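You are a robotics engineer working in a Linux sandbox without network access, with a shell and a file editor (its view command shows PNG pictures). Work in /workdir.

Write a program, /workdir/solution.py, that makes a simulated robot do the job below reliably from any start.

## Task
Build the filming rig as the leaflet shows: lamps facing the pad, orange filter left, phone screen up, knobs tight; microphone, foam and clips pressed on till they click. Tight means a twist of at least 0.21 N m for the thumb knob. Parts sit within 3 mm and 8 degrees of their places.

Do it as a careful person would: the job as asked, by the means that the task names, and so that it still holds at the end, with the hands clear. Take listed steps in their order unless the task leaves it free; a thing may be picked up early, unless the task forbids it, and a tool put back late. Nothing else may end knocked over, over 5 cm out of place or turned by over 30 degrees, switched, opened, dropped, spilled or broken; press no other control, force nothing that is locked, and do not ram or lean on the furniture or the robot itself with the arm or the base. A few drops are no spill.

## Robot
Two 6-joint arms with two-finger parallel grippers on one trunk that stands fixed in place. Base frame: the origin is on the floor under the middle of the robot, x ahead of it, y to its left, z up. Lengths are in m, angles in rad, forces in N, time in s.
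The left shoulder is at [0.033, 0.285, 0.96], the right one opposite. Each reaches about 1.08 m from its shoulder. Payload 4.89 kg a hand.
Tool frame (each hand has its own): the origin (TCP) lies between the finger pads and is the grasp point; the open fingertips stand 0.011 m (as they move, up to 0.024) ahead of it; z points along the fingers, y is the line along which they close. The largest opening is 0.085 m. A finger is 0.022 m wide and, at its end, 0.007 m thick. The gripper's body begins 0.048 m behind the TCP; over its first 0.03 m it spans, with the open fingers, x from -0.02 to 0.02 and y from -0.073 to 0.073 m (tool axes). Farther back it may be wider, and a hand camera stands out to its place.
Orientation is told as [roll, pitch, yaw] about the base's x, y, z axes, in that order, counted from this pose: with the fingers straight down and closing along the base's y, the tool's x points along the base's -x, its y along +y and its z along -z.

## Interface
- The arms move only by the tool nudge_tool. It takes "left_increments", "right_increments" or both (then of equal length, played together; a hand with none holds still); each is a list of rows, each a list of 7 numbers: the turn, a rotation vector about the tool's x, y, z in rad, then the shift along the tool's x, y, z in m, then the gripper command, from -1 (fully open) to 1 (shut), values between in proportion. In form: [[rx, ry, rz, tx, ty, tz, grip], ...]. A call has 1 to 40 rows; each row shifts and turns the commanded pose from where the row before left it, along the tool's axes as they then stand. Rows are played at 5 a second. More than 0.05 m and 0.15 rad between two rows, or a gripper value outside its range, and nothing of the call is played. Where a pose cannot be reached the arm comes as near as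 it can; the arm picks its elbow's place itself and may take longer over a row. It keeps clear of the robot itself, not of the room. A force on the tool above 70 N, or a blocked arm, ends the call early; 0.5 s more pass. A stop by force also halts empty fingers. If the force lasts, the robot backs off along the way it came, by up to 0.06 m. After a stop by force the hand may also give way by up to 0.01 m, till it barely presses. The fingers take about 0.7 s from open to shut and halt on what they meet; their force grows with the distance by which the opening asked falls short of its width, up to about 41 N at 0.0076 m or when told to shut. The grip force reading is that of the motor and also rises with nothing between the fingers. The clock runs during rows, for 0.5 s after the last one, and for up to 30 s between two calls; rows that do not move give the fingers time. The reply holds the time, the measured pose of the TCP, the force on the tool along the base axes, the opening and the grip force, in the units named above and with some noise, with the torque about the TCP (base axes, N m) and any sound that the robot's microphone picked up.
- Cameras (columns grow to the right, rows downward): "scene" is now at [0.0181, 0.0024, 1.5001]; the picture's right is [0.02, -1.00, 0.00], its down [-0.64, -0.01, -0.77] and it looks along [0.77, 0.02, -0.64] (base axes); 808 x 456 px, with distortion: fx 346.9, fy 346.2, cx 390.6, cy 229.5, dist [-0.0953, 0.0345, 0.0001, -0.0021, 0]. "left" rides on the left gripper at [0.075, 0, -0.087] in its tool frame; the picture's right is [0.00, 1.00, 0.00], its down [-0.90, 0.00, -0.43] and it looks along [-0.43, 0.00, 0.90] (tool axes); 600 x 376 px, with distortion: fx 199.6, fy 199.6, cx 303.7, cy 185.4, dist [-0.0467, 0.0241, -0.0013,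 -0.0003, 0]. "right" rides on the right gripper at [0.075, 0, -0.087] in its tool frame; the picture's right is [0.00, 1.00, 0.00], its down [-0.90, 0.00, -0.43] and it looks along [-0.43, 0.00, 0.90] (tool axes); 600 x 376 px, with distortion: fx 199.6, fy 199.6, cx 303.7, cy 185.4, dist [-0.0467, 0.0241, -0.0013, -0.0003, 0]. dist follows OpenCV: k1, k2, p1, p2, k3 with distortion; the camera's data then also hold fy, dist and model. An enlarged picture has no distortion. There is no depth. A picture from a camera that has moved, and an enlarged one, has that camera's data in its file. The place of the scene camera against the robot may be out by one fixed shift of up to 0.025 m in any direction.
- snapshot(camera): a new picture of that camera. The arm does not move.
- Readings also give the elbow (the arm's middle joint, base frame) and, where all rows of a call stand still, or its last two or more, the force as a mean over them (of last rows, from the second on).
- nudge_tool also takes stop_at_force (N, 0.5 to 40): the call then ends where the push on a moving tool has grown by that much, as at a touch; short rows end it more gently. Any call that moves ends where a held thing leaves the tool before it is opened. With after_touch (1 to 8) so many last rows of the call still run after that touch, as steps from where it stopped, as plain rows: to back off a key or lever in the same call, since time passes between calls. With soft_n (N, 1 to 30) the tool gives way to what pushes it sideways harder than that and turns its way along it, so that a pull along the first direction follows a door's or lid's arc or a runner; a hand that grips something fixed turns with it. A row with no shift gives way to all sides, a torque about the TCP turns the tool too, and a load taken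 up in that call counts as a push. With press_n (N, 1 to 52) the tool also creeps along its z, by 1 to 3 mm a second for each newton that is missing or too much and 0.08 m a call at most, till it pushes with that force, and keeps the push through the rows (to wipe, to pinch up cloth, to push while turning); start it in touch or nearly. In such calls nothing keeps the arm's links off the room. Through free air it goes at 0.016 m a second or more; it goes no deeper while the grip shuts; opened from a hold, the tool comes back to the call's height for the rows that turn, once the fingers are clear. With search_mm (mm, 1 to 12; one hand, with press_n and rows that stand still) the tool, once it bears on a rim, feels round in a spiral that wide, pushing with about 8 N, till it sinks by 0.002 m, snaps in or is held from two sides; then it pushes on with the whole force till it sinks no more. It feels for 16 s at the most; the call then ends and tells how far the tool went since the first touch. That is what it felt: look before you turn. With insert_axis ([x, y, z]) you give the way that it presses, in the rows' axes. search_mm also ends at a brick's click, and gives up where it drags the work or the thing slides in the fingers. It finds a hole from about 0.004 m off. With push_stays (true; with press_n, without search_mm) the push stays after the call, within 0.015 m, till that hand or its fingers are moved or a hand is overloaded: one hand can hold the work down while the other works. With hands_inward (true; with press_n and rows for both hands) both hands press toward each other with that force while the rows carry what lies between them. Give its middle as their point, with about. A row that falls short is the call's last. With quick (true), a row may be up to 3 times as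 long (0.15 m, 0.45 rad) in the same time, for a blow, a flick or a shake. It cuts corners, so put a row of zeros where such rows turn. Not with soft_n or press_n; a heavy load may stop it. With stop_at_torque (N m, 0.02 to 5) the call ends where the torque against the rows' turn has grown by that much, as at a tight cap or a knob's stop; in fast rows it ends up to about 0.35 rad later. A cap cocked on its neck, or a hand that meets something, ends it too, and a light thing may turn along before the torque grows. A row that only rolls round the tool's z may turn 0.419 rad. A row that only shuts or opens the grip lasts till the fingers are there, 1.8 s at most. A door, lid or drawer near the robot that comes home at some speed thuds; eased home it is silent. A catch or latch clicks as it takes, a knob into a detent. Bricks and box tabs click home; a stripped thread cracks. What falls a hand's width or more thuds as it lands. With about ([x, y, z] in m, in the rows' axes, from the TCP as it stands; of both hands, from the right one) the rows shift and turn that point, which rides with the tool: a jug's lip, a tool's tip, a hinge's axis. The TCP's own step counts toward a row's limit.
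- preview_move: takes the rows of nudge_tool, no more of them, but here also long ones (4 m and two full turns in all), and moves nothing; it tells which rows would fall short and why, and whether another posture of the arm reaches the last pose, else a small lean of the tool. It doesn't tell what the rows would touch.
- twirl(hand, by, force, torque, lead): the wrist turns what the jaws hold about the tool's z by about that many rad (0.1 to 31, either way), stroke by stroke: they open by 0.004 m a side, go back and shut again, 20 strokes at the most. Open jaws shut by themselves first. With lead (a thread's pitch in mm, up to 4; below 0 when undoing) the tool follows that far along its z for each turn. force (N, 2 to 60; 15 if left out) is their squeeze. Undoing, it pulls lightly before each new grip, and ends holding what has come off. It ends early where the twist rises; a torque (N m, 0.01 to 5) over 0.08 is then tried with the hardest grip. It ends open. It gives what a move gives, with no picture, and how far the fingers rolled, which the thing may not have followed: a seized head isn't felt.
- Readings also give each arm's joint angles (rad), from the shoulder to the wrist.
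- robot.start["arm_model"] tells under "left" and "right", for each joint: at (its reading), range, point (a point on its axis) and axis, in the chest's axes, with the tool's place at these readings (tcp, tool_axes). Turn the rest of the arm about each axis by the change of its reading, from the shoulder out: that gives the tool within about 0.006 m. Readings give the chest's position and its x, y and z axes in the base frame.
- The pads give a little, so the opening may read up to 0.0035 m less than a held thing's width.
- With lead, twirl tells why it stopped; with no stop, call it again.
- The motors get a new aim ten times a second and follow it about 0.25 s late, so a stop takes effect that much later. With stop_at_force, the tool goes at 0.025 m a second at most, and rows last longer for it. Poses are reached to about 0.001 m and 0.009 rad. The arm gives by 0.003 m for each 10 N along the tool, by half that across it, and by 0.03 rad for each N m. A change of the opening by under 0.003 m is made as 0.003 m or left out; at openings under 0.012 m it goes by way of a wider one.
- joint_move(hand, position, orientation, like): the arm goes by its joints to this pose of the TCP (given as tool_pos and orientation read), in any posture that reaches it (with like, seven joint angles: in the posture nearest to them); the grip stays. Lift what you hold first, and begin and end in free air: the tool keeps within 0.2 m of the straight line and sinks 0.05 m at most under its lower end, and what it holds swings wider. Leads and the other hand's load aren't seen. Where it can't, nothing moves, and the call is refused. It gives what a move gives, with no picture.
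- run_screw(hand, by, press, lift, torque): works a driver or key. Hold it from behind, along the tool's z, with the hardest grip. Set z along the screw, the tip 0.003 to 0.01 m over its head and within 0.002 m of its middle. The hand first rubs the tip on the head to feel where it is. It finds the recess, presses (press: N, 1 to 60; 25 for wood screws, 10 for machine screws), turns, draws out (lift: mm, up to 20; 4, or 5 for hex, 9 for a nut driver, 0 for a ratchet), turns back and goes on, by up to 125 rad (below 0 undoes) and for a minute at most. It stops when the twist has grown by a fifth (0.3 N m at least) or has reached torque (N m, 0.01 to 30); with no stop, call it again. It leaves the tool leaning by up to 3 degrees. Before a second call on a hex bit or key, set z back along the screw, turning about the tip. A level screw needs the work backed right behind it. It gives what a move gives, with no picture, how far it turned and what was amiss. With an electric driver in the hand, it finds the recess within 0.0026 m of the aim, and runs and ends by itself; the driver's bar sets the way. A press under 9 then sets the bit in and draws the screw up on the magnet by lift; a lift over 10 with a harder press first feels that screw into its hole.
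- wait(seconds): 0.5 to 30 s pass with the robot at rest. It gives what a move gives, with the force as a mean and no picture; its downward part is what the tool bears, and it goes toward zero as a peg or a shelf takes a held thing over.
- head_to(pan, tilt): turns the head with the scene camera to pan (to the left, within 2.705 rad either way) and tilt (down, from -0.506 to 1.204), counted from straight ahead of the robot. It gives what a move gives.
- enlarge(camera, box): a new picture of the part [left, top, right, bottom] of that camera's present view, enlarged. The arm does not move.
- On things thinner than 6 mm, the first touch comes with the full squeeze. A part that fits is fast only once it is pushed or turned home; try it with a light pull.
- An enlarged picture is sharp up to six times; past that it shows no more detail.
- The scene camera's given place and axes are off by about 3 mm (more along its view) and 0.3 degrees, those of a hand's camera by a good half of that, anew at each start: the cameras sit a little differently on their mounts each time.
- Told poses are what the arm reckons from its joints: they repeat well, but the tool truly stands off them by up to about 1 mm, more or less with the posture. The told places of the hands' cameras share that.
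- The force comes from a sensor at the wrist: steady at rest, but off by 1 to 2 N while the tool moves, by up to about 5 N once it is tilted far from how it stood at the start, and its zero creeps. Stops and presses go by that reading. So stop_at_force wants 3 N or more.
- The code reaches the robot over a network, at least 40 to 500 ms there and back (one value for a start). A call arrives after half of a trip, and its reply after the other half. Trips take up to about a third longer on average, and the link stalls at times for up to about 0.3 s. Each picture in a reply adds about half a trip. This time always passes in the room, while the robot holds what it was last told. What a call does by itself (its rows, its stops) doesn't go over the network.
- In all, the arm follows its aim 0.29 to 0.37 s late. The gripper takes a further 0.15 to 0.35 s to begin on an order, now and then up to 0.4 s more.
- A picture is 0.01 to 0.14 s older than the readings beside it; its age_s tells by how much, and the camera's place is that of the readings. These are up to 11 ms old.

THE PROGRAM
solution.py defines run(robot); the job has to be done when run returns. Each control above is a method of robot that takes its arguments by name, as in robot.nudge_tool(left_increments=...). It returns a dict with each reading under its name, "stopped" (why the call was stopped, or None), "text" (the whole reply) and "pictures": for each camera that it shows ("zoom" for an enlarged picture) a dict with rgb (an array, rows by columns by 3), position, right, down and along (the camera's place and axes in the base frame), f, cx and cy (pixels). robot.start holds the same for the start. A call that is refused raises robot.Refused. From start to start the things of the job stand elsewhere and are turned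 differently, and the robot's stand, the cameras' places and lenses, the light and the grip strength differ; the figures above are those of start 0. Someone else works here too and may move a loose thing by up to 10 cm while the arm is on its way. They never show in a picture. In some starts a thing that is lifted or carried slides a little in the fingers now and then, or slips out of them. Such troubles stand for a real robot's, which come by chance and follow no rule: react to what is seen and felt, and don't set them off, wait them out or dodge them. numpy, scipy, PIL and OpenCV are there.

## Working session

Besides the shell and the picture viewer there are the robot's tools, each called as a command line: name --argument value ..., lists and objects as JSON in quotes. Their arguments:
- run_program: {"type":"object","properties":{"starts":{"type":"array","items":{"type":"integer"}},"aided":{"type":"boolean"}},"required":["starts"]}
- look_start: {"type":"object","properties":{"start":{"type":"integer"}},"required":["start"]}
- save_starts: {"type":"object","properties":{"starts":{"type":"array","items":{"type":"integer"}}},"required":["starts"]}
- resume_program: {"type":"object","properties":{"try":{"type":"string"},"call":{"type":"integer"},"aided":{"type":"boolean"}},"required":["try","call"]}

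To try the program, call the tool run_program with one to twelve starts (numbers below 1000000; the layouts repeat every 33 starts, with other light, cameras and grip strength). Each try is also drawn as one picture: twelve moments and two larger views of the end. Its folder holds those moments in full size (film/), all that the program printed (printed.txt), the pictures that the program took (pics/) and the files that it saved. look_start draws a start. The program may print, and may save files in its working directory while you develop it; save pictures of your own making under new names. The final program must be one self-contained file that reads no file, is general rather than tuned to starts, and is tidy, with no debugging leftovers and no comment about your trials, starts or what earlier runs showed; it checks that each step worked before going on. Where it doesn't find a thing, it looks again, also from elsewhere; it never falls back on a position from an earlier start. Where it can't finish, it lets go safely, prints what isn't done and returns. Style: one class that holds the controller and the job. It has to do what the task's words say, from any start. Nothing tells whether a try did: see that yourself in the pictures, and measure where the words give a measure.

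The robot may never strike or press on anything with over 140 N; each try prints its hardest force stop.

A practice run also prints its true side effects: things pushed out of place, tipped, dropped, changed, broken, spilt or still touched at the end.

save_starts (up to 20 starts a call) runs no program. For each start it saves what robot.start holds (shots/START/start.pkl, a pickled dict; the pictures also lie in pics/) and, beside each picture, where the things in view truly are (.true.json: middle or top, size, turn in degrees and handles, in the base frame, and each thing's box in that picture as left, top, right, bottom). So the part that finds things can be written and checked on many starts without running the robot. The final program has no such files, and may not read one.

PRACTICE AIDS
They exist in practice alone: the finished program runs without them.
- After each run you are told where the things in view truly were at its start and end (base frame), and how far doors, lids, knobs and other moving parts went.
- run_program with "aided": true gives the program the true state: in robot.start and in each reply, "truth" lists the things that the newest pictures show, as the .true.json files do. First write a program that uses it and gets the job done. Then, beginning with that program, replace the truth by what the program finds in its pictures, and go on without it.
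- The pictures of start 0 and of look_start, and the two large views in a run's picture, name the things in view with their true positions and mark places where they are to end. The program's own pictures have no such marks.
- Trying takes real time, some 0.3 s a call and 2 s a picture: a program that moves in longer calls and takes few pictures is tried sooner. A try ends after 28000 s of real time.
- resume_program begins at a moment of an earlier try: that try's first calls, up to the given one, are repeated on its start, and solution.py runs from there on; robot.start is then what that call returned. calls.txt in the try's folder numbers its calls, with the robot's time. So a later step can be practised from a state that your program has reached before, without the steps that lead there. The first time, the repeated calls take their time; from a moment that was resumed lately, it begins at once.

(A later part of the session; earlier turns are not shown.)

```bash
cd /workdir && ls && wc -l src/*.py && cat src/m_class.py
```

```text
__pycache__
base0.py
build.py
caltest.py
data
dbg.py
dev.py
devsolution.py
ed.py
findtest.py
lg.sh
load.py
logs
measure.py
mont.py
padfit.py
pics
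plantest.py
runs
shots
showfit.py
sm.py
solution.py
src
src_bak_017
src_bak_019
src_bak_020
src_bak_021
src_bak_022
src_bak_024
src_bak_026
src_bak_027
src_bak_029
start0
tmp
tones.py
tri.py
util.py
   192 src/a_geom.py
    88 src/b_shapes.py
   202 src/c_vision.py
   130 src/d_arm.py
   255 src/e_find.py
   178 src/f_kinds.py
   468 src/m_class.py
    98 src/n_plan.py
   594 src/o_act.py
  2205 total


# ---------------------------------------------------------------- the robot and its job

ON_TABLE = [0.004, 0.004, 0.0005, 0.001, 0.001, 0.02]
PARKED = {name: pose((0.4, -0.365 * side, 1.16), DOWN) for name, side in SIDE.items()}
TRAY_NEAR = {name: np.array([0.83, 0.06 - 0.305 * side, TABLE]) for name, side in SIDE.items()}
OVERHEAD = {name: pose((0.65, -0.2 * side, 1.15), DOWN) for name, side in SIDE.items()}


class Trouble(Exception):
    """Something did not work out; look tells whether things may lie otherwise than thought."""

    def __init__(self, reason, look=True):
        super().__init__(reason)
        self.look = look


class RigBuilder:
    """Controls the robot and does the job."""

    def __init__(self, robot):
        self.robot, self.reply = robot, robot.start
        self.kinds, self.models = part_kinds(), fixture_shapes()
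        self.things = [Record(kind=kind, shape=kind.shape, pose=None, support=0.0, host=None, hint=None, misses=[], pressed=False)
                       for kind in self.kinds.values() for _ in range(kind.count)]
        self.fixtures, self.decoys, self.hands = [], [], {}
        self.wall, self.steps, self.base = 0.65, leaflet_steps(), None
        self.clicks, self.surveys, self.mishaps, self.stale = 0, 0, 0, True
        for name in SIDE:
            hand = self.hands[name] = Record(name=name, gap=FULL_OPEN, load=None, views=[], retreat=[], calibrated=False, lens=robot.start["pictures"][name])
            hand.aim = self.measured(hand)
            hand.mount = hand.told_mount = inv(hand.aim) @ told_pose(hand.lens)

    # ------------------------------------------------------------ moving

    def reading(self, hand, name):
        return np.array(self.reply[f"{hand.name}_{name}"], float)

    def measured(self, hand):
        turn = Rotation.from_euler("xyz", self.reading(hand, "orientation")).as_matrix()
        return pose(self.reading(hand, "tool_pos"), turn @ DOWN)

    def play(self, hand, poses, rest=2, **options):
        """Sends the hand through the poses and lets it come to rest. Tells whether it went all the way.

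        The robot takes rows to four decimals, so each row makes up for the rounding of those before it.
        """
        chain, rows = [hand.aim], []
        for T in poses:
            step = inv(chain[-1]) @ T
            rows.append(np.r_[rotvec(step[:3, :3]), step[:3, 3]].round(4))
            chain.append(chain[-1] @ pose(rows[-1][3:], rot(rows[-1][:3])))
        rows = np.c_[rows + [np.zeros(6)] * rest, np.full(len(rows) + rest, 1 - 2 * hand.gap / FULL_OPEN)]
        for chunk in np.array_split(rows, -(-len(rows) // 40)):
            self.reply = self.robot.nudge_tool(**{hand.name + "_increments": chunk.tolist()}, **options)
            self.clicks += any(sound in str(self.reply.get("heard")) for sound in ("click", "snap"))
            log("   play", hand.name, len(chunk), options, brief(self, hand, chain[-1]))  #D
            stop = self.reply["stopped"] or ("out of reach" if "out of reach" in self.reply["text"] else "")
            if stop:
                break
        here = self.measured(hand)
        if "as far along as the tool got" in stop:
            way = path(chain[:1] + chain, 0.1 * MM)
            hand.aim = way[np.linalg.norm(inv(here) @ way - np.eye(4), axis=1).dot([0.05, 0.05, 0.05, 1]).argmin()]
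        else:
            hand.aim = here if stop or "press_n" in options else chain[-1]
        if "left the tool" in stop and hand.load and len(poses):
            self.play(hand, [], 5)
            self.check_grip(hand)
            raise Trouble("it slipped in the fingers", look=False)
        return not stop and np.linalg.norm(here[:3, 3] - chain[-1][:3, 3]) < 4 * MM

    def reckon(self, hand):
        """In free air, takes up what the aim has strayed from the arm beyond the arm's own scatter."""
        here = self.measured(hand)
        shift, turn = here[:3, 3] - hand.aim[:3, 3], rotvec(here[:3, :3] @ hand.aim[:3, :3].T)
        hand.aim = pose(here[:3, 3] - np.clip(shift, -0.4 * MM, 0.4 * MM), rot(-np.clip(turn, -0.004, 0.004)) @ here[:3, :3])

    def settle(self, hand, goal, back, tip=0 * Z, within=0.2 * MM):
        """Brings the given point of the tool exactly onto the line that leads back from a near goal.

        Each move ends a little off in a way of its own, so it is repeated till one ends well.
        """
        self.play(hand, line(hand.aim, goal, 0.004), 3)
        self.reckon(hand)
        for number in range(10):
            miss = place(self.measured(hand), tip) - place(goal, tip)
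            miss -= unit(back) * (miss @ unit(back))
            log("   settle", 1000 * miss)  #D
            if np.linalg.norm(miss) < within * (1 + 0.1 * number):
                break
            hand.aim = shifted(hand.aim, miss * (0.4 if number else 0.2))
            self.play(hand, [shifted(goal, 1.2 * MM * (unit(back) - unit(miss))), goal], 3)

    def creep(self, hand, goal, force, step):
        """Goes straight to the goal in steps of that length, but stops at a touch. Tells whether it got there."""
        return self.play(hand, line(hand.aim, goal, step), stop_at_force=force)

    def set_gap(self, hand, gap):
        hand.gap = float(np.clip(gap, 0, FULL_OPEN))
        self.play(hand, [], 1)

    def opening(self, hand):
        return float(np.clip(self.reading(hand, "opening"), 0, FULL_OPEN))

    def obstacles(self, without=None):
        return [thing for thing in self.things + self.fixtures
                if thing is not without and thing.pose is not None and not self.holder(thing)]

    def loose(self):
        return [thing for thing in self.things[1:] if thing.host is None]

    def clearance(self, hand, poses, balls, obstacles=None, far=0.03, passing=False):
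        """For each pose, how near the arm and the balls that ride on its tool come to anything, counted up to far.

        In passing, and after mishaps, the arm may use some of the berth that is given to the wall.
        """
        wall = self.wall + 0.03 * passing + 0.012 * min(self.mishaps, 3)
        links = arm_at(hand.name, joints_of(hand.name, poses)[0])[1]
        points = np.concatenate([place(poses, balls[:, :3]), links], 1)
        radii = np.r_[balls[:, 3], np.full(links.shape[1], LINK_RADIUS)]
        gaps = np.minimum((np.minimum(points[..., 2] - TABLE, wall - points[..., 1]) - radii).min(1), far)
        lows, highs = (points - radii[:, None]).min(1) - far, (points + radii[:, None]).max(1) + far
        for thing in [self.idle_arm(hand)] + (self.obstacles() if obstacles is None else obstacles):
            corners = place(thing.pose, thing.shape.corners)
            near = (lows < corners.max(0)).all(1) & (highs > corners.min(0)).all(1) & (gaps > -0.005)
            gaps[near] = np.minimum(gaps[near], gap_to(thing.shape, thing.pose, points[near], radii, far).min(1))
        return gaps

    def idle_arm(self, hand):
        """The room that the other arm takes up while it waits."""
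        return Record(shape=self.models["arm"], pose=shifted(PARKED[hand.name], -2 * PARKED[hand.name][1, 3] * Y))

    def outline(self, hand):
        """Balls that cover the hand as it is now, with what it holds."""
        balls = hand_balls(self.opening(hand))
        return np.vstack([balls, part_balls(hand.load.shape, hand.hold)]) if hand.load else balls

    def route(self, hand, goal):
        """A way to the goal that rises (after backing out, if need be), swings over all things and sinks; None if there is none."""
        balls = self.outline(hand)

        def room(poses):
            return self.clearance(hand, poses, balls, passing=True)

        def ramps(T):
            least = min(room(T[None])[0] - 1.5 * MM, 10 * MM)
            outs = [-back * T[:3, 2] for back in (0, 0.07, 0.14)]
            outs += [far * rot(way * np.pi / 4 * Z) @ X for far in (0.03, 0.07) for way in range(8)]
            for out, height in product(outs, (0, 0.03, 0.07, 0.12, 0.18, 0.26)):
                stops = [T] + [shifted(T, out)] * int(out.any())
                stops += [raised(hand.name, stops[-1], height)] * (height > 0)
                poses = np.concatenate([T[None]] + [line(A, B, 0.025) for A, B in zip(stops, stops[1:])])
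                gaps = room(poses)
                if gaps.min() >= least and gaps[-1] > 0.018 and not (out.any() and reach_room(hand.name, poses).min() < 0):
                    yield np.linalg.norm(out) + height, poses
                    if height > 0.2:
                        return

        if np.abs(inv(hand.aim) @ goal - np.eye(4)).max() < 0.2:
            straight = np.concatenate([hand.aim[None], line(hand.aim, goal, 0.005)])
            gaps = room(straight)
            if gaps.min() > min(gaps[0], gaps[-1], 8 * MM) - MM and reach_room(hand.name, straight).min() > 0:
                return line(hand.aim, goal, 0.015)
        pairs = sorted(product(ramps(hand.aim), ramps(goal)), key=lambda pair: pair[0][0] + pair[1][0])
        for stops, ((_, up), (_, down)) in product(([], [OVERHEAD[hand.name]]), pairs):
            stops = [up[-1], *stops, down[-1]]
            across = np.concatenate([up[-1:]] + [swing(hand.name, A, B) for A, B in zip(stops, stops[1:])])
            if (place(across, balls[:, :3])[..., 2] - balls[:, 3]).min() > TABLE + 0.065 and room(across).min() > 0.018:
                return np.concatenate([up[1:], across[1:], down[::-1][1:]])
        return None

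    def clear_way(self, hand):
        """Takes the other hand out of this one's way."""
        for other in self.hands.values():
            if other is not hand and np.linalg.norm(other.aim[:3, 3] - PARKED[other.name][:3, 3]) > 0.02:
                self.follow(other, PARKED[other.name])

    def travel(self, hand, goal):
        """Takes the hand to the goal through free air."""
        self.clear_way(hand)
        self.follow(hand, goal)

    def follow(self, hand, goal):
        way = self.route(hand, goal)
        if way is None:
            raise Trouble("no free way for the arm", look=False)
        self.play(hand, way)
        if self.reply["stopped"] or np.linalg.norm(self.measured(hand)[:3, 3] - goal[:3, 3]) > 0.015:
            raise Trouble("the arm was held up on its way")
        self.reckon(hand)

    # ------------------------------------------------------------ looking

    def blockers(self, hand, tool, past_load=True):
        """What is in the way of the hand's camera: fingers, palm and the held part."""
        gap = self.opening(hand)
        found = [(self.models["finger"], tool @ pose((0, side * gap / 2, tip_reach(gap)), rot(Z * np.pi * (side < 0))))
                 for side in (-1, 1)] + [(self.models["palm"], tool)]
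        return found + [(hand.load.shape, tool @ hand.hold)] if past_load and hand.load else found

    def window(self, hand, tool, point, radius):
        """The middle and half the size of the part of the camera's picture that shows the surroundings of a point."""
        lens = hand.lens
        seen = place(inv(tool @ hand.mount), point)
        ray = seen[:2] / seen[2]
        middle = lens["f"] * ray * (1 + lens["dist"][0] * (ray @ ray) + lens["dist"][1] * (ray @ ray) ** 2)
        size = np.array(lens["rgb"].shape[1::-1])
        half = size / 2 * np.clip(2 * lens["f"] * radius / seen[2] / size[1], 0.167, 1)
        return np.clip(middle + [lens["cx"], lens["cy"]], half, size - half), half

    def imagine(self, hand, tool, point, radius):
        """The view, without its picture, that shoot would give from that pose of the tool."""
        lens, (middle, half) = hand.lens, self.window(hand, tool, point, radius)
        zoom = len(lens["rgb"]) / 2 / half[1]
        return Record(rgb=lens["rgb"], pose=tool @ hand.mount, f=zoom * lens["f"], blockers=self.blockers(hand, tool),
                      centre=zoom * ([lens["cx"], lens["cy"]] - middle + half))

    def shoot(self, hand, point, radius, past_load=True):
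        """An enlarged picture of the surroundings of a point, from where the hand is."""
        middle, half = self.window(hand, hand.aim, point, radius)
        picture = self.robot.enlarge(camera=hand.name, box=np.r_[middle - half, middle + half].tolist())["pictures"]["zoom"]
        tool = told_pose(picture) @ inv(hand.told_mount)
        view = make_view(picture, tool @ hand.mount, self.blockers(hand, tool, past_load))
        view.tool = tool
        return view

    def calibrate(self, hand):
        """Finds how the hand's camera really sits, from where it sees the open fingertips."""
        view = self.shoot(hand, place(hand.aim, -0.002 * Z), 0.04)
        view.blockers = []
        T, support = refine(self.models["fingertips"], view.tool, [view], [0.0025] * 3 + [0.004] * 3)
        log("calibrate", hand.name, support, 1000 * (inv(T) @ view.pose - hand.mount)[:3, 3])  #D
        if support > 0.6:
            hand.mount = inv(T) @ view.pose
        return support > 0.6

    def veiled(self, thing, eyes):
        """For each of these places of a camera, the share of the part that other things hide."""
        marks = place(thing.pose, thing.shape.skin[::len(thing.shape.skin) // 16 + 1])
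        return np.mean([np.any([hidden(shape, place(inv(T), eyes), place(inv(T), mark)) for shape, T in self.others(thing)], 0)
                        for mark in marks], 0)

    def vantages(self, hand, point, distance, sight, thing=None, upright=0.0):
        """Tool poses from which the camera sees the point along about that sight, and most of the thing, best first.

        With upright the picture's long side is kept across the table.
        """
        leans = [rot(np.radians(lean) * rot(Z * np.radians(way)) @ X)
                 for lean in (0, 10, 20, 30, 40, 50) for way in (range(0, 360, 30) if lean else [0])]
        ray = hand.mount[:3, :3] @ unit(np.array([0, -0.33, 1]))
        spins = rot(np.radians(np.arange(0, 360, 20))[:, None] * Z) @ DOWN @ turn_onto(ray, Z)
        poses = np.tile(np.eye(4), (len(leans) * len(spins), 1, 1))
        poses[:, :3, :3] = (np.array(leans)[:, None] @ spins).reshape(-1, 3, 3)
        sights = poses[:, :3, :3] @ ray
        poses[:, :3, 3] = point - distance * sights - poses[:, :3, :3] @ hand.mount[:3, 3]
        journey = np.abs(joints_of(hand.name, poses)[0] - joints_of(hand.name, hand.aim)[0]).max(1)
        cost = angle(sights, sight) + 0.1 * journey + upright * np.abs(poses[:, 0, 1])
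        if thing is not None:
            cost += 1.5 * np.repeat(self.veiled(thing, point - distance * sights[::len(spins)]), len(spins))
        order = np.argsort(cost)
        poses = poses[order[reach_room(hand.name, poses[order]) > 0.005]]
        for batch in np.array_split(poses, len(poses) // 40 + 1):
            yield from batch[self.clearance(hand, batch, self.outline(hand)) > 0.02]

    def survey(self):
        """Overlapping pictures of the whole working area, each time from other places."""
        views, sight = [], -Z + 0.25 * min(self.surveys, 1) * rot(2.4 * self.surveys * Z) @ X
        self.surveys += 1
        for name, columns in (("right", (-0.44, -0.2, 0.04)), ("left", (0.27, 0.5))):
            hand = self.hands[name]
            if views and not self.fixtures:
                self.wall = tray_pose(views, TRAY_NEAR["right"])[1, 3] + 0.915
            for row, x in enumerate((0.66, 0.82, 0.98)):
                for y in columns[::(-1) ** row]:
                    views += self.look(hand, np.array([x, y, TABLE]), 0.14, 0.4, sight, upright=0.7)
        return views

    def look(self, hand, point, radius, distance, sight, thing=None, upright=0.0):
        """A list with a picture of that place, if the hand can get a view of it."""
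        for goal in islice(self.vantages(hand, point, distance, sight, thing, upright), 6):
            if self.route(hand, goal) is not None:
                self.travel(hand, goal)
                hand.calibrated = hand.calibrated or self.calibrate(hand)
                return [self.shoot(hand, point, radius)]
        return []

    def find_furniture(self, views):
        """Finds the trays and the leaflet, and from them the table's front edge, the wall and where the holders have their parts."""
        for name in SIDE:
            shape, T = self.models[name + " tray"], tray_pose(views, TRAY_NEAR[name])
            T = refine(shape, T, views, [0.002, 0.002, 1e-5, 1e-5, 1e-5, 0.01])[0]
            self.fixtures.append(Record(shape=shape, pose=T))
        left, right = (tray.pose for tray in self.fixtures)
        self.middle = (left[:3, 3] + right[:3, 3]) / 2
        self.front, self.wall = self.middle[0] - 0.195, self.middle[1] + 0.61
        self.fixtures.append(Record(shape=self.models["leaflet"], pose=leaflet_pose(views, self.middle)))
        self.area = self.middle[:2] + [[-0.22, -0.62], [0.28, 0.6]]
        holders = {"upright": [left @ pose((0.12, -0.1, 0.008)), right @ pose((0.12, 0.1, 0.008))],
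                   "microphone": [right @ pose((0.11, -0.09, 0.008))],
                   "orange filter": [left @ pose((-0.035, -0.015, 0.008), rot(Z * np.pi / 2))],
                   "blue filter": [right @ pose((-0.035, 0.015, 0.008), rot(Z * np.pi / 2))]}
        for thing in self.things:
            if thing.kind.name in holders:
                thing.pose = holders[thing.kind.name].pop()

    def mask(self, views, things):
        """Marks what these things and the wall hide in the views; parts may lie on the plates of trays and base."""
        beyond = [np.array(list(product(xs, ys, [0]))) for xs, ys in (((-0.4, 0, 0.4), (0.635, 0.9)), ((-0.5, -0.2), (0.4, 0.9)))]
        for view in views:
            cover(view, beyond, pose(self.middle))
            for thing in things:
                cover(view, thing.shape.solids[int(thing.shape.radius > 0.15):] or thing.shape.solids, thing.pose)

    def take_stock(self):
        """Looks the whole table over and finds the base and all loose parts, the most telling ones first."""
        views = self.survey()
        if not self.fixtures:
            self.find_furniture(views)
        self.mask(views, self.fixtures)
        self.find_base(views)
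        self.check_rig()
        bare = copies(views)
        self.mask(views, [self.base] + [thing for thing in self.things if thing.host])
        doubtful = []
        for thing in [thing for thing in self.loose() if not self.holder(thing)]:
            fit = self.recheck(thing, bare if self.aloft(thing) else views)
            if fit[1] > 0.45:
                self.mask(views, [thing])
            else:
                doubtful.append((thing, fit))
                thing.pose = None
        for thing, (T, score) in doubtful:
            if thing.kind.name == "lamp" and self.surveys == 1:
                for view in views:
                    cover(view, self.base.shape.solids, self.base.pose)
            thing.pose = self.find(thing, views, bare, [] if T is None else [(T, 0.21 + 1.6 * score)])
            log("stock", thing.kind.name, "" if thing.pose is None else lying(thing.pose, thing.shape), "" if T is None or thing.pose is None else moved(T, thing.pose, thing.shape))  #D
            self.mask(views, [thing] * (thing.pose is not None))
        show("survey", views, [(t.shape, t.pose) for t in self.obstacles() if hasattr(t, "kind")])  #D
        self.stale = False

    def recheck(self, thing, views):
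        """The pose of a loose part near where it was last seen, and its merit."""
        if thing.pose is None:
            return None, 0.0
        views = showing(views, thing.shape, thing.pose)
        T, support = refine(thing.shape, thing.pose, views, [0.002, 0.002, 0.0005, 0.02, 0.02, 0.03], self.others(thing))
        log("  recheck", thing.kind.name, "%.2f %.2f" % (support, merit(thing.shape, T, views, support)), moved(thing.pose, T, thing.shape))  #D
        return thing.pose, merit(thing.shape, T, views, support)

    def find(self, thing, views, bare, fits):
        """The likeliest pose of a loose part, of the given fits and those that the views suggest; None if there is none.

        The bare views also show what lies on the rig.
        """
        kind, shape = thing.kind, thing.shape

        def score(fit):
            middle = place(fit[0], shape.middle)
            taken = any(np.linalg.norm(place(other.pose, other.shape.middle) - middle) < 0.012 for other in self.obstacles(thing))
            return fit[1] - taken - (middle[0] < self.front - 0.025) - 0.15 * sum(name == kind.name and np.linalg.norm(point - middle) < 0.015 for name, point in self.decoys)

        spots = [spot for tone in kind.tones for spot in likely_spots(views, tone, 0.8 * shape.radius, self.area, 4)]
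        fits += [search(kind, views, spots)] if spots else []
        for spot in spots:
            if max(map(score, fits)) < 0.5:
                fits.append(search(kind, views, [spot], 8))
        if thing.hint is not None and max(map(score, fits), default=0) < 0.6:
            spots += [spot for tone in kind.tones for spot in likely_spots(bare, tone, 0.8 * shape.radius, thing.hint[:2] + [[-0.1], [0.1]], 2)]
            spreads = [0.005 + 0.3 * shape.radius] * len(spots) + [0.01, 0.03, 0.03, 0.06, 0.06]
            fits += [rummage(kind, bare, spots + 5 * [thing.hint], spreads, ground) for ground in self.reliefs(thing)]
            fits += [self.recheck(Record(**{**vars(thing), "pose": self.seat(spot)[0]}), bare)
                     for spot in self.next_step() if spot.kind == kind.name and spot.part is None]
        log("  shares", np.array([fit[1] for fit in fits]), np.array([score(fit) for fit in fits]))  #D
        return max((fit for fit in fits if score(fit) > 0.2), key=score, default=(None, 0))[0]

    def reliefs(self, thing):
        """What the part may have come to rest on: the low things alone and, if there are any, the high ones too."""
        things = [other for other in self.obstacles(thing) if other is not self.fixtures[2]]
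        low = [other for other in things if other.pose[2, 3] < TABLE + 0.1]
        return [relief(low)] + [relief(things)] * (len(low) < len(things))

    def aloft(self, thing):
        """Whether a loose part was last seen on top of something."""
        return thing.pose is not None and place(thing.pose, thing.shape.corners)[:, 2].min() > MAT + 0.016

    def rig_shape(self):
        """The base with all that is built on it, as one shape."""
        base = self.things[0]
        solids = [(place(inv(base.pose) @ thing.pose, points), tone) for thing in self.things if thing.host
                  for points, tone in zip(thing.shape.solids, thing.shape.tones)]
        return make_shape(list(zip(base.shape.solids, base.shape.tones)) + solids, pitch=4) if solids else base.shape

    def find_base(self, views):
        """Finds the base roughly, with what is built on it."""
        base = self.things[0]
        rig = Record(**{**vars(base.kind), "shape": self.rig_shape()})
        if self.base is None:
            base.pose = search(rig, views, likely_spots(views, "slate", 0.13, self.area, 4) or [self.middle])[0]
        else:
            fits = [refine(rig.shape, guess, views, ON_TABLE)
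                    for guess in (base.pose, search(rig, views, [place(base.pose, rig.shape.middle)], 8)[0])]
            log("rig", np.array([fit[1] for fit in fits]), moved(base.pose, fits[1][0], base.shape))  #D
            self.relocate(base, fits[int(fits[1][1] > fits[0][1] + 0.1)][0])

    def check_rig(self):
        """Takes a close look at the base and what is built on it. Parts that have left their places count as loose again."""
        base, shape, first = self.things[0], self.rig_shape(), self.steps[0][0]
        point = place(base.pose, shape.middle)
        views = self.look_around(self.nearest_hand(point), point, 0.14, 0.23 + shape.high[2], 2, 0.3)
        T, support = refine(shape, base.pose, views, ON_TABLE)
        log("base", support, moved(base.pose, T, base.shape), lying(T, base.shape)); show("base", views, [(shape, T)])  #D
        if support < 0.5:
            raise Trouble("the base can't be found")
        self.relocate(base, T)
        self.base, first.part, first.fast = base, base, True
        for spot in [spot for step in self.steps[1:] for spot in step if spot.part]:
            if any(support.part is None for support in [spot.host] + spot.posts) or not self.confirm(spot.part, spot, views, leeway(spot.part) + 2 * MM):
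                spot.part.host, spot.part.hint = None, spot.part.pose[:3, 3].copy()
                spot.part, spot.fast = None, False
            elif self.slid_out(spot):
                spot.fast = False

    def others(self, thing):
        """The things around this one, as they may hide it."""
        return [(other.shape, other.pose) for other in self.obstacles(thing)]

    def look_around(self, hand, point, radius, distance, count, lean=0.45, thing=None):
        """Pictures of a place, or of the thing there, from several sides, which change with each mishap."""
        outward = unit((point - SHOULDER * [1, SIDE[hand.name], 1]) * [1, 1, 0])
        views = [view for way in np.linspace(-1.3, 1.3, count) + 0.9 * self.mishaps
                 for view in self.look(hand, point, radius, distance, rot(lean * np.cross(rot(way * Z) @ outward, Z)) @ -Z, thing)]
        if not views:
            raise Trouble("the cameras can't get a view of it")
        return views

    def nearest_hand(self, point):
        return self.hands["left" if point[1] > 0 else "right"]

    def inspect(self, thing):
        """Looks closely at a loose part and finds how it lies."""
        shape, point = thing.shape, place(thing.pose, thing.shape.middle)
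        views = self.look_around(self.nearest_hand(point), point, shape.radius + 0.015, max(0.19, 2 * shape.radius + 0.03), 2, thing=thing)

        def fitted(guess):
            T, support = refine(shape, guess, views, [0.002] * 3 + [0.03] * 3, self.others(thing))
            return merit(shape, T, views, support), support, T

        fits = [fitted(thing.pose)]
        if not self.aloft(thing):
            masked = copies(views)
            self.mask(masked, [other for other in self.obstacles(thing) if other.shape.high[2] < 0.1])
            fits.append(fitted(search(thing.kind, masked, [point], 3)[0]))
        if max(fit[1] for fit in fits) < 0.75:
            fits += [fitted(T) for T in wander(shape, thing.pose, views, pose(point), [0.006] * 3 + [0.2] * 3)]
        if max(fit[1] for fit in fits) < 0.7:
            fits += [fitted(rummage(thing.kind, views, [point], [0.3 * shape.radius], ground)[0]) for ground in self.reliefs(thing)]
        if thing.kind.name in FLAT:
            fits.append(fitted(max(fits, key=lambda fit: fit[0])[2] @ pose(2 * shape.skin[:, 2].mean() * Z, rot(np.pi * X))))
        score, thing.support, T = max(fits, key=lambda fit: fit[0] + 0.005 * fit[2][2, 2])
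        log("inspect", thing.kind.name, "support %.2f of" % thing.support, np.array([f[1] for f in fits]), np.array([f[0] for f in fits]), moved(thing.pose, T, shape), lying(T, shape)); show("inspect", views, [(shape, T)])  #D
        if thing.support < 0.5 or score < 0.45 - 0.03 * self.mishaps:
            self.decoys.append((thing.kind.name, point))
            thing.pose, thing.hint = None, point if thing.hint is None else thing.hint
            raise Trouble("it is not where it was")
        thing.pose, thing.hint = T, None
```

```bash
cd /workdir && cat src/n_plan.py; sed -n 1,300p src/o_act.py
```

```text
    # ------------------------------------------------------------ planning

    def jaw_room(self, hand, thing, T, tools, gap):
        """How near the hand, that far open, comes to anything on its way to these grips on a part at that pose."""
        poses = np.concatenate([tools @ pose(-back * Z) for back in (0, 0.012, 0.025, APPROACH)])
        obstacles = self.obstacles(thing) + [Record(shape=thing.shape, pose=T)]
        return self.clearance(hand, poses, hand_balls(min(gap, FULL_OPEN)), obstacles, 5 * MM).reshape(4, -1).min(0)

    def crowding(self, hand, thing, state, tools, width):
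        """What the nearness of other things adds to the cost of these grips."""
        poses = np.concatenate([shifted(tools, way) for way in state.ways])
        shut = self.clearance(hand, poses, hand_balls(width), self.obstacles(thing), 5 * MM).reshape(len(state.ways), -1).min(0)
        narrow, wide = (self.jaw_room(hand, thing, state.pose, tools, width + 2 * margin) for margin in (state.margin, 7 * MM))
        above = self.clearance(hand, shifted(tools, 0.2 * Z), hand_balls(width), [], passing=True)
        reached = (reach_room(hand.name, tools @ pose(-APPROACH * Z)) > 0.002) & (above > 0.02)
        costs = 0.25 * np.clip(1 - shut / (4 * MM), 0, 1) + 0.25 * np.clip(1 - np.minimum(wide, shut + MM) / (2 * MM), 0, 1)
        return np.where(reached & (np.minimum(shut, narrow) > 0.9 * MM - state.daring), costs, np.inf)

    def parking(self, thing, ups):
        """Poses with one of these sides up in which the part could be set down on free ground, each with what it costs."""
        grid = np.array(list(product(np.arange(self.front + 0.05, self.middle[0] + 0.14, 0.01),
                                     self.middle[1] + np.arange(-0.52, 0.53, 0.01), [TABLE])))
        size, level = min(thing.shape.radius, 0.06), np.ones(len(grid), bool)
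        for tray in self.fixtures[:2]:
            inside = (tray.shape.high - np.abs(place(inv(tray.pose), grid)))[:, :2].min(1)
            grid[inside > 0, 2], level = MAT, level & (np.abs(inside) > 0.8 * size + 0.005)
        points = np.vstack([place(other.pose, np.vstack([other.shape.edge, other.shape.skin])) for other in self.obstacles(thing)])
        crowd = cKDTree(points[points[:, 2] > MAT + 0.5 * MM, :2])
        room = crowd.query(grid[:, :2])[0] - size
        level &= (np.abs(place(inv(self.base.pose), grid)) > self.base.shape.high + size + 0.01)[:, :2].any(1)
        costs = (10 * np.clip(0.055 - room, 0, 1) + 0.5 * np.linalg.norm(grid - thing.pose[:3, 3], axis=1)
                 + 0.7 * (grid[:, 0] - self.front))
        costs[~level | (room < 0.012)] = np.inf
        turns, found = ways_to_lie(ups, thing.kind.turns, 30), []
        while len(turns) and costs.min() < np.inf and len(found) < 7 * len(turns):
            spot = grid[costs.argmin()]
            found += [(T, costs.min()) for T in resting(thing.shape, turns, spot, spot[2])
                      for outline in [place(T, thing.shape.edge)[:, :2]] if crowd.query(outline)[0].min() > 6 * MM
                      and outline[:, 0].min() > self.front + 0.015 and outline[:, 1].max() < self.wall - 0.04]
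            costs[np.linalg.norm((grid - spot) * [0.7, 1, 0], axis=1) < 0.1] = np.inf
        return found

    def way_out(self, thing):
        """The shifts that take a loose part into free air: up, or first out of a seat that it is partly in."""
        for spot in self.next_step():
            seat, way = self.seat(spot)
            left = seat[:3, 3] + way - thing.pose[:3, 3]
            if spot.kind == thing.kind.name and np.linalg.norm(left - way / 2) < np.linalg.norm(way) / 2 + 3 * MM:
                return [unit(way) * (left @ unit(way)), unit(way) * (left @ unit(way)) + LIFT * Z]
        return [LIFT * Z]

    def plan(self, thing, goals, way, parking=(), leaning=False):
        """The cheapest chain of moves that takes the part to one of the goals, which it enters against that way.

        Goals and parking are poses with what they cost. Gives the chain's cost and its first move, or None if there is none.
        """
        kind, hands = thing.kind, list(self.hands.values())
        lifted = [0 * Z, LIFT * Z]
        states = [Record(pose=thing.pose, ways=[0 * Z] + self.way_out(thing), margin=3.5 * MM, daring=0.3 * MM * self.mishaps, extra=0.0)]
        states += [Record(pose=T, ways=[0 * Z, way / 2, way, way + HOVER * Z], margin=2 * MM, daring=0.0, extra=cost) for T, cost in goals]
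        states += [Record(pose=T, ways=lifted, margin=3.5 * MM, daring=0.0, extra=REGRIP + cost) for T, cost in parking]
        costs = np.array([[ease(hand.name, kind, state.pose, state.ways[::len(state.ways) - 1]) for state in states] for hand in hands], np.float32)
        for k, state in enumerate(states):
            costs[:, k] += headroom(kind, state.pose) + (upper_end(kind, state.pose) if leaning and 0 < k <= len(goals) else 0)
        for name, tool in thing.misses:
            unlike = np.sum(((thing.pose @ kind.grips)[..., :3, :3] - tool[:3, :3]) ** 2, (-1, -2))
            costs[list(self.hands).index(name), 0] += 0.1 + 0.5 * np.exp(-4 * unlike)
        best, checked = costs.min(2), np.zeros(costs.shape, bool)
        for _ in range(400):
            cost, moves = cheapest(best, np.array([state.extra for state in states]) + 1e-3, len(goals))
            open_ends = [(h, a, b) for h, g, *ends in moves for a, b in (ends, ends[::-1]) if not checked[h, a, costs[h, a, :, g].argmin(), g]]
            if not open_ends:
                break
            for h, a, b in open_ends:
                promise = np.where(checked[h, a], np.inf, costs[h, a] + best[h, b])
                likes, grips = np.unravel_index(np.argsort(promise, None)[:min(80, np.isfinite(promise).sum())], promise.shape)
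                for width in np.unique(kind.widths[grips]):
                    like, grip = likes[kind.widths[grips] == width], grips[kind.widths[grips] == width]
                    costs[h, a, like, grip] += self.crowding(hands[h], thing, states[a], states[a].pose @ kind.grips[like, grip], width)
                checked[h, a, likes, grips], best[h, a] = True, costs[h, a].min(0)
        if open_ends or not moves:
            return np.inf, None
        h, grip, _, end = moves[0]
        take, leave = (kind.grips[costs[h, k, :, grip].argmin(), grip] for k in (0, end))
        return cost, Record(hand=hands[h], grip=take, width=kind.widths[grip], target=states[end].pose @ leave @ inv(take),
                            last=end <= len(goals) and not leaning)

    def plan_turning(self, thing, seat, way):
        """The first move that brings a flat part right side up, handy for its seat: it is leant on an edge and let down."""
        start, goals = thing.pose, []
        for T, cost in self.parking(thing, [Z]):
            thing.pose = T
            cost += min(self.plan(thing, [(seat, 0)], way)[0], 8)
            goals += [(tipped(thing.shape, T, lean * T[:3, :3] @ axis), cost + lean)
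                      for axis, lean in product((X, -X, Y, -Y), (0.6, 1.0, 1.2))]
        thing.pose = start
        return self.plan(thing, goals, LIFT * Z, self.parking(thing, [-Z]), leaning=True)[1]

    # ------------------------------------------------------------ taking and giving

    def widest_gap(self, hand, thing, tool, width, margins):
        """The widest opening that the surroundings allow for this grip."""
        gaps = np.minimum(width + 2 * MM * np.array(margins), FULL_OPEN)
        rooms = np.array([self.jaw_room(hand, thing, thing.pose, tool[None], gap)[0] for gap in gaps])
        return gaps[np.argmax(rooms >= min(rooms.max(), 2.5 * MM))]

    def pick(self, thing, move):
        """Takes the part by the planned grip and lifts it. A grip that fails is less liked from then on."""
        hand, shape, soft = move.hand, thing.shape, thing.kind.name == "foam"
        tool = thing.pose @ move.grip
        thing.misses.append((hand.name, tool))
        gap = self.widest_gap(hand, thing, tool, move.width, (10, 7, 5, 3.5))
        self.clear_way(hand)
        self.set_gap(hand, gap)
        self.travel(hand, tool @ pose(-APPROACH * Z))
        view = self.shoot(hand, place(thing.pose, shape.middle), shape.radius + 0.005)
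        T, support = refine(shape, thing.pose, [view], [0.002, 0.002, 0.0005, 0.01, 0.01, 0.02], self.others(thing))
        log("pick", thing.kind.name, hand.name, "gap %.1f" % (1000 * hand.gap), "support %.2f" % support, moved(thing.pose, T, shape)); show("pick", [view], [(shape, T)])  #D
        if support > 0.6 * thing.support and merit(shape, T, [view], support) > 0.25:
            thing.pose, tool = T, T @ move.grip
        elif self.veiled(thing, view.pose[None, :3, 3])[0] < 0.4:
            thing.hint = place(thing.pose, shape.middle)
            raise Trouble("it is not where it was")
        hand.retreat = [tool @ pose(-APPROACH * Z)]
        self.settle(hand, hand.retreat[0], -tool[:3, 2], within=0.45 * MM)
        if not self.creep(hand, tool, 7, 0.004):
            raise Trouble("the fingers met something on their way", look=False)
        for squeeze in (move.width + MM, move.width - 0.005, move.width - 0.005) if soft else [0]:
            self.set_gap(hand, squeeze)
        if not soft and not max(move.width - 0.007, 0.002) < self.opening(hand) < move.width + 0.002:
            self.set_gap(hand, gap)
            raise Trouble("the fingers did not close on it", look=False)
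        hand.retreat = [shifted(hand.aim, way) for way in self.way_out(thing)]
        hand.load, hand.hold, hand.width, hand.views = thing, inv(move.grip), move.width, []
        if not self.play(hand, path([hand.aim] + hand.retreat, 0.005), stop_at_force=20):
            self.play(hand, line(hand.aim, tool, 0.003))
            self.release(hand)
            raise Trouble("it is stuck", look=False)
        hand.retreat, thing.misses, thing.pressed = [], thing.misses[:-1], False
        self.measure_hold(hand)

    def note_hold(self, hand, view):
        """Keeps a picture of the held part, in the tool's frame."""
        hand.views.append(Record(**{**vars(view), "pose": hand.mount, "blockers": self.blockers(hand, np.eye(4), False)}))

    def measure_hold(self, hand):
        """Finds how the part sits in the hand, which is in free air. Tells whether it has stayed as it was.

        It may have slid and turned between the pads. If not, the earlier pictures with their other backgrounds count too.
        """
        self.check_grip(hand)
        shape, soft, gap = hand.load.shape, hand.load.kind.name == "foam", self.opening(hand)
        if soft:
            across = hand.hold[1, :3]
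            shape = make_shape([(shape.corners + np.outer(shape.corners @ across, across) * (gap / hand.width - 1), "red")])
        self.note_hold(hand, self.shoot(hand, place(hand.aim @ hand.hold, shape.middle), shape.radius + 0.012, past_load=False))
        newest, pads = hand.views[-1:], (tip_reach(gap) - 0.006) * Z

        def fitted(T, views, sigma):
            return refine(shape, T, views, sigma, pivot=place(inv(T), pads))

        steady = fitted(hand.hold, hand.views[-5:], [0.0012, 0.0005, 0.0012, 0.012, 0.02, 0.012])[0]
        T, support = steady, fitted(steady, newest, [1e-4] * 3 + [1e-3] * 3)[1]
        seen = [support]  #D
        for spread, enough in (([0.004, 0, 0.004, 0.03, 0.1, 0], 0.9), ([0.012, 0.001, 0.012, 0.15, 0.5, 0.15], 0.6)):
            if support < enough:
                fits = [fitted(guess, newest, [0.0015, 0.0005, 0.0015, 0.03, 0.04, 0.02])
                        for guess in (T, shifted(T, spread[2] * Z), *wander(shape, hand.hold, newest, pose(pads), spread))]
                T, support = max([(T, support + min(0.1, 0.4 * (1 - support)))] + fits, key=lambda fit: fit[1])
                seen += [fit[1] for fit in fits]  #D
        log("hold", np.array([support] + seen), moved(hand.hold, T, shape), "open %.1f" % (1000 * gap), len(hand.views), "" if T is steady else "SLID"); show("hold", newest, [(shape, T)])  #D
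        if soft and support < 0.7:
            self.set_gap(hand, 0)
            self.check_grip(hand)
        stayed = T is steady and np.abs(place(T, shape.corners) - place(hand.hold, shape.corners)).max() < 3 * MM
        hand.hold, hand.views = T, hand.views if stayed else newest
        return stayed

    def check_grip(self, hand):
        """If the fingers have met, notes that the part is gone and has to be looked for around here."""
        if self.opening(hand) < 1.5 * MM:
            hand.load.pose, hand.load.hint, hand.load = None, place(hand.aim @ hand.hold, hand.load.shape.middle), None
            raise Trouble("it slipped out of the fingers")

    def release(self, hand):
        """Lets go of the part where it is and draws the hand back."""
        thing, hand.load = hand.load, None
        thing.pose, hand.retreat = self.measured(hand) @ hand.hold, [hand.aim @ pose(-APPROACH * Z)]
        self.set_gap(hand, self.widest_gap(hand, thing, hand.aim, max(self.opening(hand) + MM, hand.width), (7, 5, 3.5, 2)))
        self.draw_back(hand)

    def draw_back(self, hand):
        """Takes the hand back into free air the way it came."""
        stops, hand.retreat = hand.retreat, []
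        if stops:
            self.play(hand, path([hand.aim] + stops, 0.004 if hand.load else 0.012))
            self.reckon(hand)

    def suits(self, hand, targets, ways):
        """Which of these poses of the held part the hand can reach, with room for itself, when shifted by each of the ways."""
        good = np.ones(len(targets), bool)
        for way in ways:
            tools = shifted(targets, way) @ inv(hand.hold)
            good &= (reach_room(hand.name, tools) > 0) & (tools[:, 2, 2] < -0.2)
            good[good] = self.clearance(hand, tools[good], hand_balls(hand.width), far=5 * MM) > 0
        return good

    def put_down(self, hand, target=None):
        """Sets the held part down in that pose or, if the hand can't, in the best other one."""
        thing = hand.load
        if target is None or not self.suits(hand, target[None], [0.5 * MM * Z, 0.015 * Z])[0]:
            options = self.parking(thing, thing.kind.stands) + [(T, cost + 3) for T, cost in self.parking(thing, thing.kind.ups)]
            targets = np.concatenate([T @ like_turns(thing.kind.turns) for T, _ in options])
            costs = np.repeat([cost for _, cost in options], thing.kind.turns) + (targets @ inv(hand.hold))[:, 2, 2]
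            order = np.argsort(costs)
            batches = (batch[self.suits(hand, batch, [0.5 * MM * Z, 0.015 * Z])] for batch in np.array_split(targets[order], len(order) // 100 + 1))
            target = next((batch[0] for batch in batches if len(batch)), None)
        if target is None:
            T = hand.aim @ hand.hold
            target = resting(thing.shape, T[None, :3, :3], place(options[0][0], thing.shape.middle), MAT)[0]
        self.travel(hand, shifted(target, 0.015 * Z) @ inv(hand.hold))
        self.measure_hold(hand)
        tool = target @ inv(hand.hold)
        self.travel(hand, shifted(tool, 0.012 * Z))
        self.creep(hand, shifted(tool, -3 * MM * Z), 4, MM)
        log("PUT", offset(self, hand, target))  #D
        if thing.kind.name in FLAT and abs(target[2, 2]) < 0.95:
            self.let_down(hand)
        else:
            self.release(hand)

    def let_down(self, hand):
        """Lets go of a flat part that leans on an edge. Where it can turn between the pads, the hand first guides it down."""
        thing, T = hand.load, self.measured(hand) @ hand.hold
        fall = rotvec(turn_onto(T[:3, 2] * np.sign(T[2, 2]), Z))
        if abs(unit(fall) @ hand.aim[:3, 1]) > 0.9:
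            pads = np.array([(x * MM, 0, tip_reach(hand.width) - 4 * MM) for x in (-8, 0, 8)])
            pad = pads[np.abs(place(inv(hand.hold), pads) - thing.shape.middle)[:, 2].argmin()]
            rise = rotvec(turn_onto(hand.aim[:3, 2], -Z))
            poses = np.array([pose(place(tipped(thing.shape, T, k * fall) @ inv(hand.hold), pad), rot(k * rise) @ hand.aim[:3, :3])
                              for k in np.linspace(0, 0.85, 30)]) @ pose(-pad)
            free = (reach_room(hand.name, poses) > 0) & (self.clearance(hand, poses, hand_balls(hand.width + 0.01)) > 2 * MM)
            hand.load = None
            self.play(hand, poses[np.minimum.accumulate(free)], stop_at_force=15)
            log("LET DOWN", np.minimum.accumulate(free).sum(), self.reading(hand, "ft_force"), 1000 * self.opening(hand))  #D
            hand.load = thing
        self.release(hand)
        thing.pose = tipped(thing.shape, T, fall)

    # ------------------------------------------------------------ fitting

    def relocate(self, thing, T):
        """Notes a new pose of a part, which what is built on it shares."""
        for other in self.things:
            if other.host is thing:
                self.relocate(other, T @ inv(thing.pose) @ other.pose)
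        thing.pose = T

    def peek(self, hand, tool, host, point, radius):
        """Measures the host around that point from two places near that pose of the tool, past what the hand holds."""
        offsets = np.array(list(product(*[np.arange(-3, 4) * 0.018] * 2, (0.012, 0.03, 0.055))))
        poses = shifted(np.tile(tool, (len(offsets), 1, 1)), offsets)
        poses = poses[reach_room(hand.name, poses) > 0.002]
        poses = poses[self.clearance(hand, poses, self.outline(hand)) > 7 * MM]
        others, sigma = self.others(host), np.array([0.002, 0.002, 0.001, 0.006, 0.006, 0.01])
        if len(poses) > 1:
            insights = np.array([insight(host.shape, host.pose, self.imagine(hand, T, point, radius), others, point) for T in poses])
            spreads = np.linalg.inv(insights[:, None] + insights + np.diag(sigma ** -2.0))[..., [0, 1, 2], [0, 1, 2]] @ [1, 1, 0.3]
            away = np.linalg.norm(poses[:, :3, 3] - tool[:3, 3], axis=1)
            costs = np.log(spreads) + 3 * (away[:, None] + away) + 9 * np.eye(len(poses))
            views = []
            for T in poses[list(np.unravel_index(costs.argmin(), costs.shape))]:
                self.travel(hand, T)
                views.append(self.shoot(hand, point, radius))
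                if hand.load:
                    self.note_hold(hand, views[-1])
            log("  peek spread %.2f" % (1000 * np.sqrt(spreads.flat[costs.argmin()])))  #D
        else:
            views = self.look_around(hand, point, radius + 0.02, 0.22, 2, 0.3)
        T, support = refine(host.shape, host.pose, views, sigma, others, pivot=place(inv(host.pose), point))
        log("host", host.kind.name, len(views), "support %.2f" % support, "d", 1000 * (place(T @ inv(host.pose), point) - point), "r", np.degrees(rotvec(T[:3, :3] @ host.pose[:3, :3].T)), "lean", np.degrees(T[:2, 2])); show("host", views, [(host.shape, T)], others)  #D
        if support < 0.45:
            raise Trouble("the rig is not where it was")
        self.relocate(host, T)

    def seat(self, spot):
        """Where the part of that place is to end, and the way from there to where it is free."""
        host = spot.host.part.pose
        T = host @ spot.at
        if spot.posts:
            left, right = (place(post.part.pose, 0.1505 * Z) for post in spot.posts)
            T = pose((left + right) / 2, turn_onto(T[:3, 0], (right - left) * [1, 1, 0]) @ T[:3, :3])
        return T, host[:3, :3] @ spot.way

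    def goal(self, spot):
        """Where the part of that place is let go, and the way from there to where it is free."""
        seat, way = self.seat(spot)
        return shifted(seat, spot.drop), way - spot.drop

    def best_like(self, hand, spot, like):
        """Of the part's like turns in its seat, the one nearest to the given one that suits the way it is held."""
        (seat, way), likes = self.seat(spot), like_turns(hand.load.kind.turns)
        likes = likes[self.suits(hand, seat @ likes, [unit(way) * 1.5 * MM + spot.drop, way, way + HOVER * Z])]
        if not len(likes):
            self.put_down(hand)
            raise Trouble("it has to be gripped anew", look=False)
        return likes[np.abs(likes - like).sum((1, 2)).argmin()]

    def find_seat(self, hand, spot, like, hold):
        """Measures what a part is to sit on, with the tool turned as it is when it brings the part in that hold."""
        (seat, way), shape = self.seat(spot), self.kinds[spot.kind].shape
        T = shifted(seat @ like, way + HOVER * Z)
        radius = 0.05 if spot.posts else max(0.05, shape.high[:2].max() + 0.02)
        marks = [(post.part, place(post.part.pose, 0.16 * Z)) for post in spot.posts]
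        for mark, point in marks or [(spot.host.part, seat[:3, 3] + way[2] * Z)]:
            self.peek(hand, shifted(T, (point - place(T, shape.middle)) * [1, 1, 0]) @ inv(hold), mark, point, radius)

    def line_up(self, hand, spot, like, aside, peeking):
        """Measures the held part, and the seat if peeking, and brings the part exactly before its seat, or that far aside.

        Gives the pose that it is to reach.
        """
        for _ in range(3):
            like = self.best_like(hand, spot, like)
            if peeking:
                self.find_seat(hand, spot, like, hand.hold)
            seat, way = self.seat(spot)
            target = shifted(seat @ like, spot.host.part.pose[:3, :3] @ aside)
            self.travel(hand, shifted(target, way + HOVER * Z) @ inv(hand.hold))
            if self.measure_hold(hand):
                break
        target = target @ inv(like) @ self.best_like(hand, spot, like)
        goal = shifted(target, way + HOVER * Z) @ inv(hand.hold)
        if np.abs(goal - hand.aim).max() > 0.03:
            self.travel(hand, goal)
        self.settle(hand, goal, Z, hand.hold[:3, 3])
        return target

    def slide_in(self, hand, spot, target):
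        """Moves the held part into its seat, and feels around for it if it is stopped at the mouth. Tells whether it got in."""
        way, tool, lamp, clicks = self.seat(spot)[1], target @ inv(hand.hold), spot.kind == "lamp", self.clicks
        slack = spot.slack if lamp else max(spot.slack, 0.3 * way[2])

        def short():
            return ((self.measured(hand) @ hand.hold)[:3, 3] - target[:3, 3]) @ unit(way)

        hand.retreat, hand.views = [shifted(tool, way), shifted(tool, way + HOVER * Z)], []
        if lamp:
            touched = not self.creep(hand, shifted(hand.aim, -(HOVER + 4 * MM) * Z), 4, MM) and self.reply["stopped"]
            log("DOWN", bool(touched), offset(self, hand, target))  #D
            if not touched or self.measured(hand)[2, 3] > tool[2, 3] + 3 * MM:
                del hand.retreat[0]
                return False
            tool[2, 3] = hand.retreat[0][2, 3] = hand.aim[2, 3] - 0.4 * MM
            self.play(hand, hand.retreat[:1], 3)
        self.creep(hand, shifted(tool, -0.008 * unit(way)), 8 if lamp else 6, 1.3 * MM)
        log("IN", "short %.1f" % (1000 * short()), offset(self, hand, target))  #D
        if short() > slack and self.clicks == clicks:
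            self.play(hand, [], 1, press_n=10, search_mm=3, insert_axis=(-unit(way) @ hand.aim[:3, :3]).tolist())
            log("IN searched", "short %.1f" % (1000 * short()), offset(self, hand, target))  #D
            if spot.host.kind == "lamp":
                spot.host.fast = spot.host.part.pressed = False
        hand.retreat[0] = shifted(hand.aim, way - (short() - MM) * unit(way))
        return self.clicks > clicks or -0.012 < short() < slack

    def insert(self, hand, spot, like):
        """Guides the held part into its seat. Where that fails, it measures anew, and then tries a little to each side."""
        for attempt, aside in enumerate(1.3 * MM * np.array([0 * Z, 0 * Z, X, -X, Y, -Y])):
            if self.slide_in(hand, spot, self.line_up(hand, spot, like, aside, attempt or spot.kind not in LOFTY)):
                return
            self.draw_back(hand)
        self.put_down(hand)
        raise Trouble("it does not go in", look=False)

    def push(self, hand, force, out=Z):
        """Presses against that direction with that force, and eases off again."""
        self.creep(hand, shifted(hand.aim, -force * 0.7 * MM * out), force, MM)
        log("PUSHED", force, self.reading(hand, "ft_force"))  #D
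        self.play(hand, line(hand.aim, self.measured(hand), 0.003))

    def press_home(self, thing, spot, force):
        """Presses a part that stands in its seat further in, with the shut fingers of the hand that can do it more upright."""
        out, balls = unit(self.seat(spot)[1]), hand_balls(0)
        point = place(thing.pose, thing.shape.high * Z) if out[2] > 0.5 else place(thing.pose, 0.022 * Z) + 0.031 * out
        hands = sorted(self.hands.values(), key=lambda hand: np.linalg.norm(hand.aim[:3, 3] - point))
        for tilt, hand in product(np.radians([0, 15, -15, 30, -30, 45, -45]), hands):
            tools = np.array([pose(point, rot(yaw * Z) @ rot(tilt * Y) @ DOWN) @ pose(-tip_reach(0) * Z - 0.008 * np.sign(tilt) * X)
                              for yaw in np.radians(np.arange(0, 360, 15))])
            tools = tools[reach_room(hand.name, shifted(tools, 0.015 * out)) > 0.002]
            tools = tools[np.minimum(self.clearance(hand, tools, balls, self.obstacles(thing)),
                                     self.clearance(hand, shifted(tools, 0.004 * out), balls)) > 2 * MM]
            if len(tools):
                break
        else:
            raise Trouble("the fingers can't get at it")
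        tool = tools[np.abs(tools - hand.aim).sum((1, 2)).argmin()]
        self.clear_way(hand)
```

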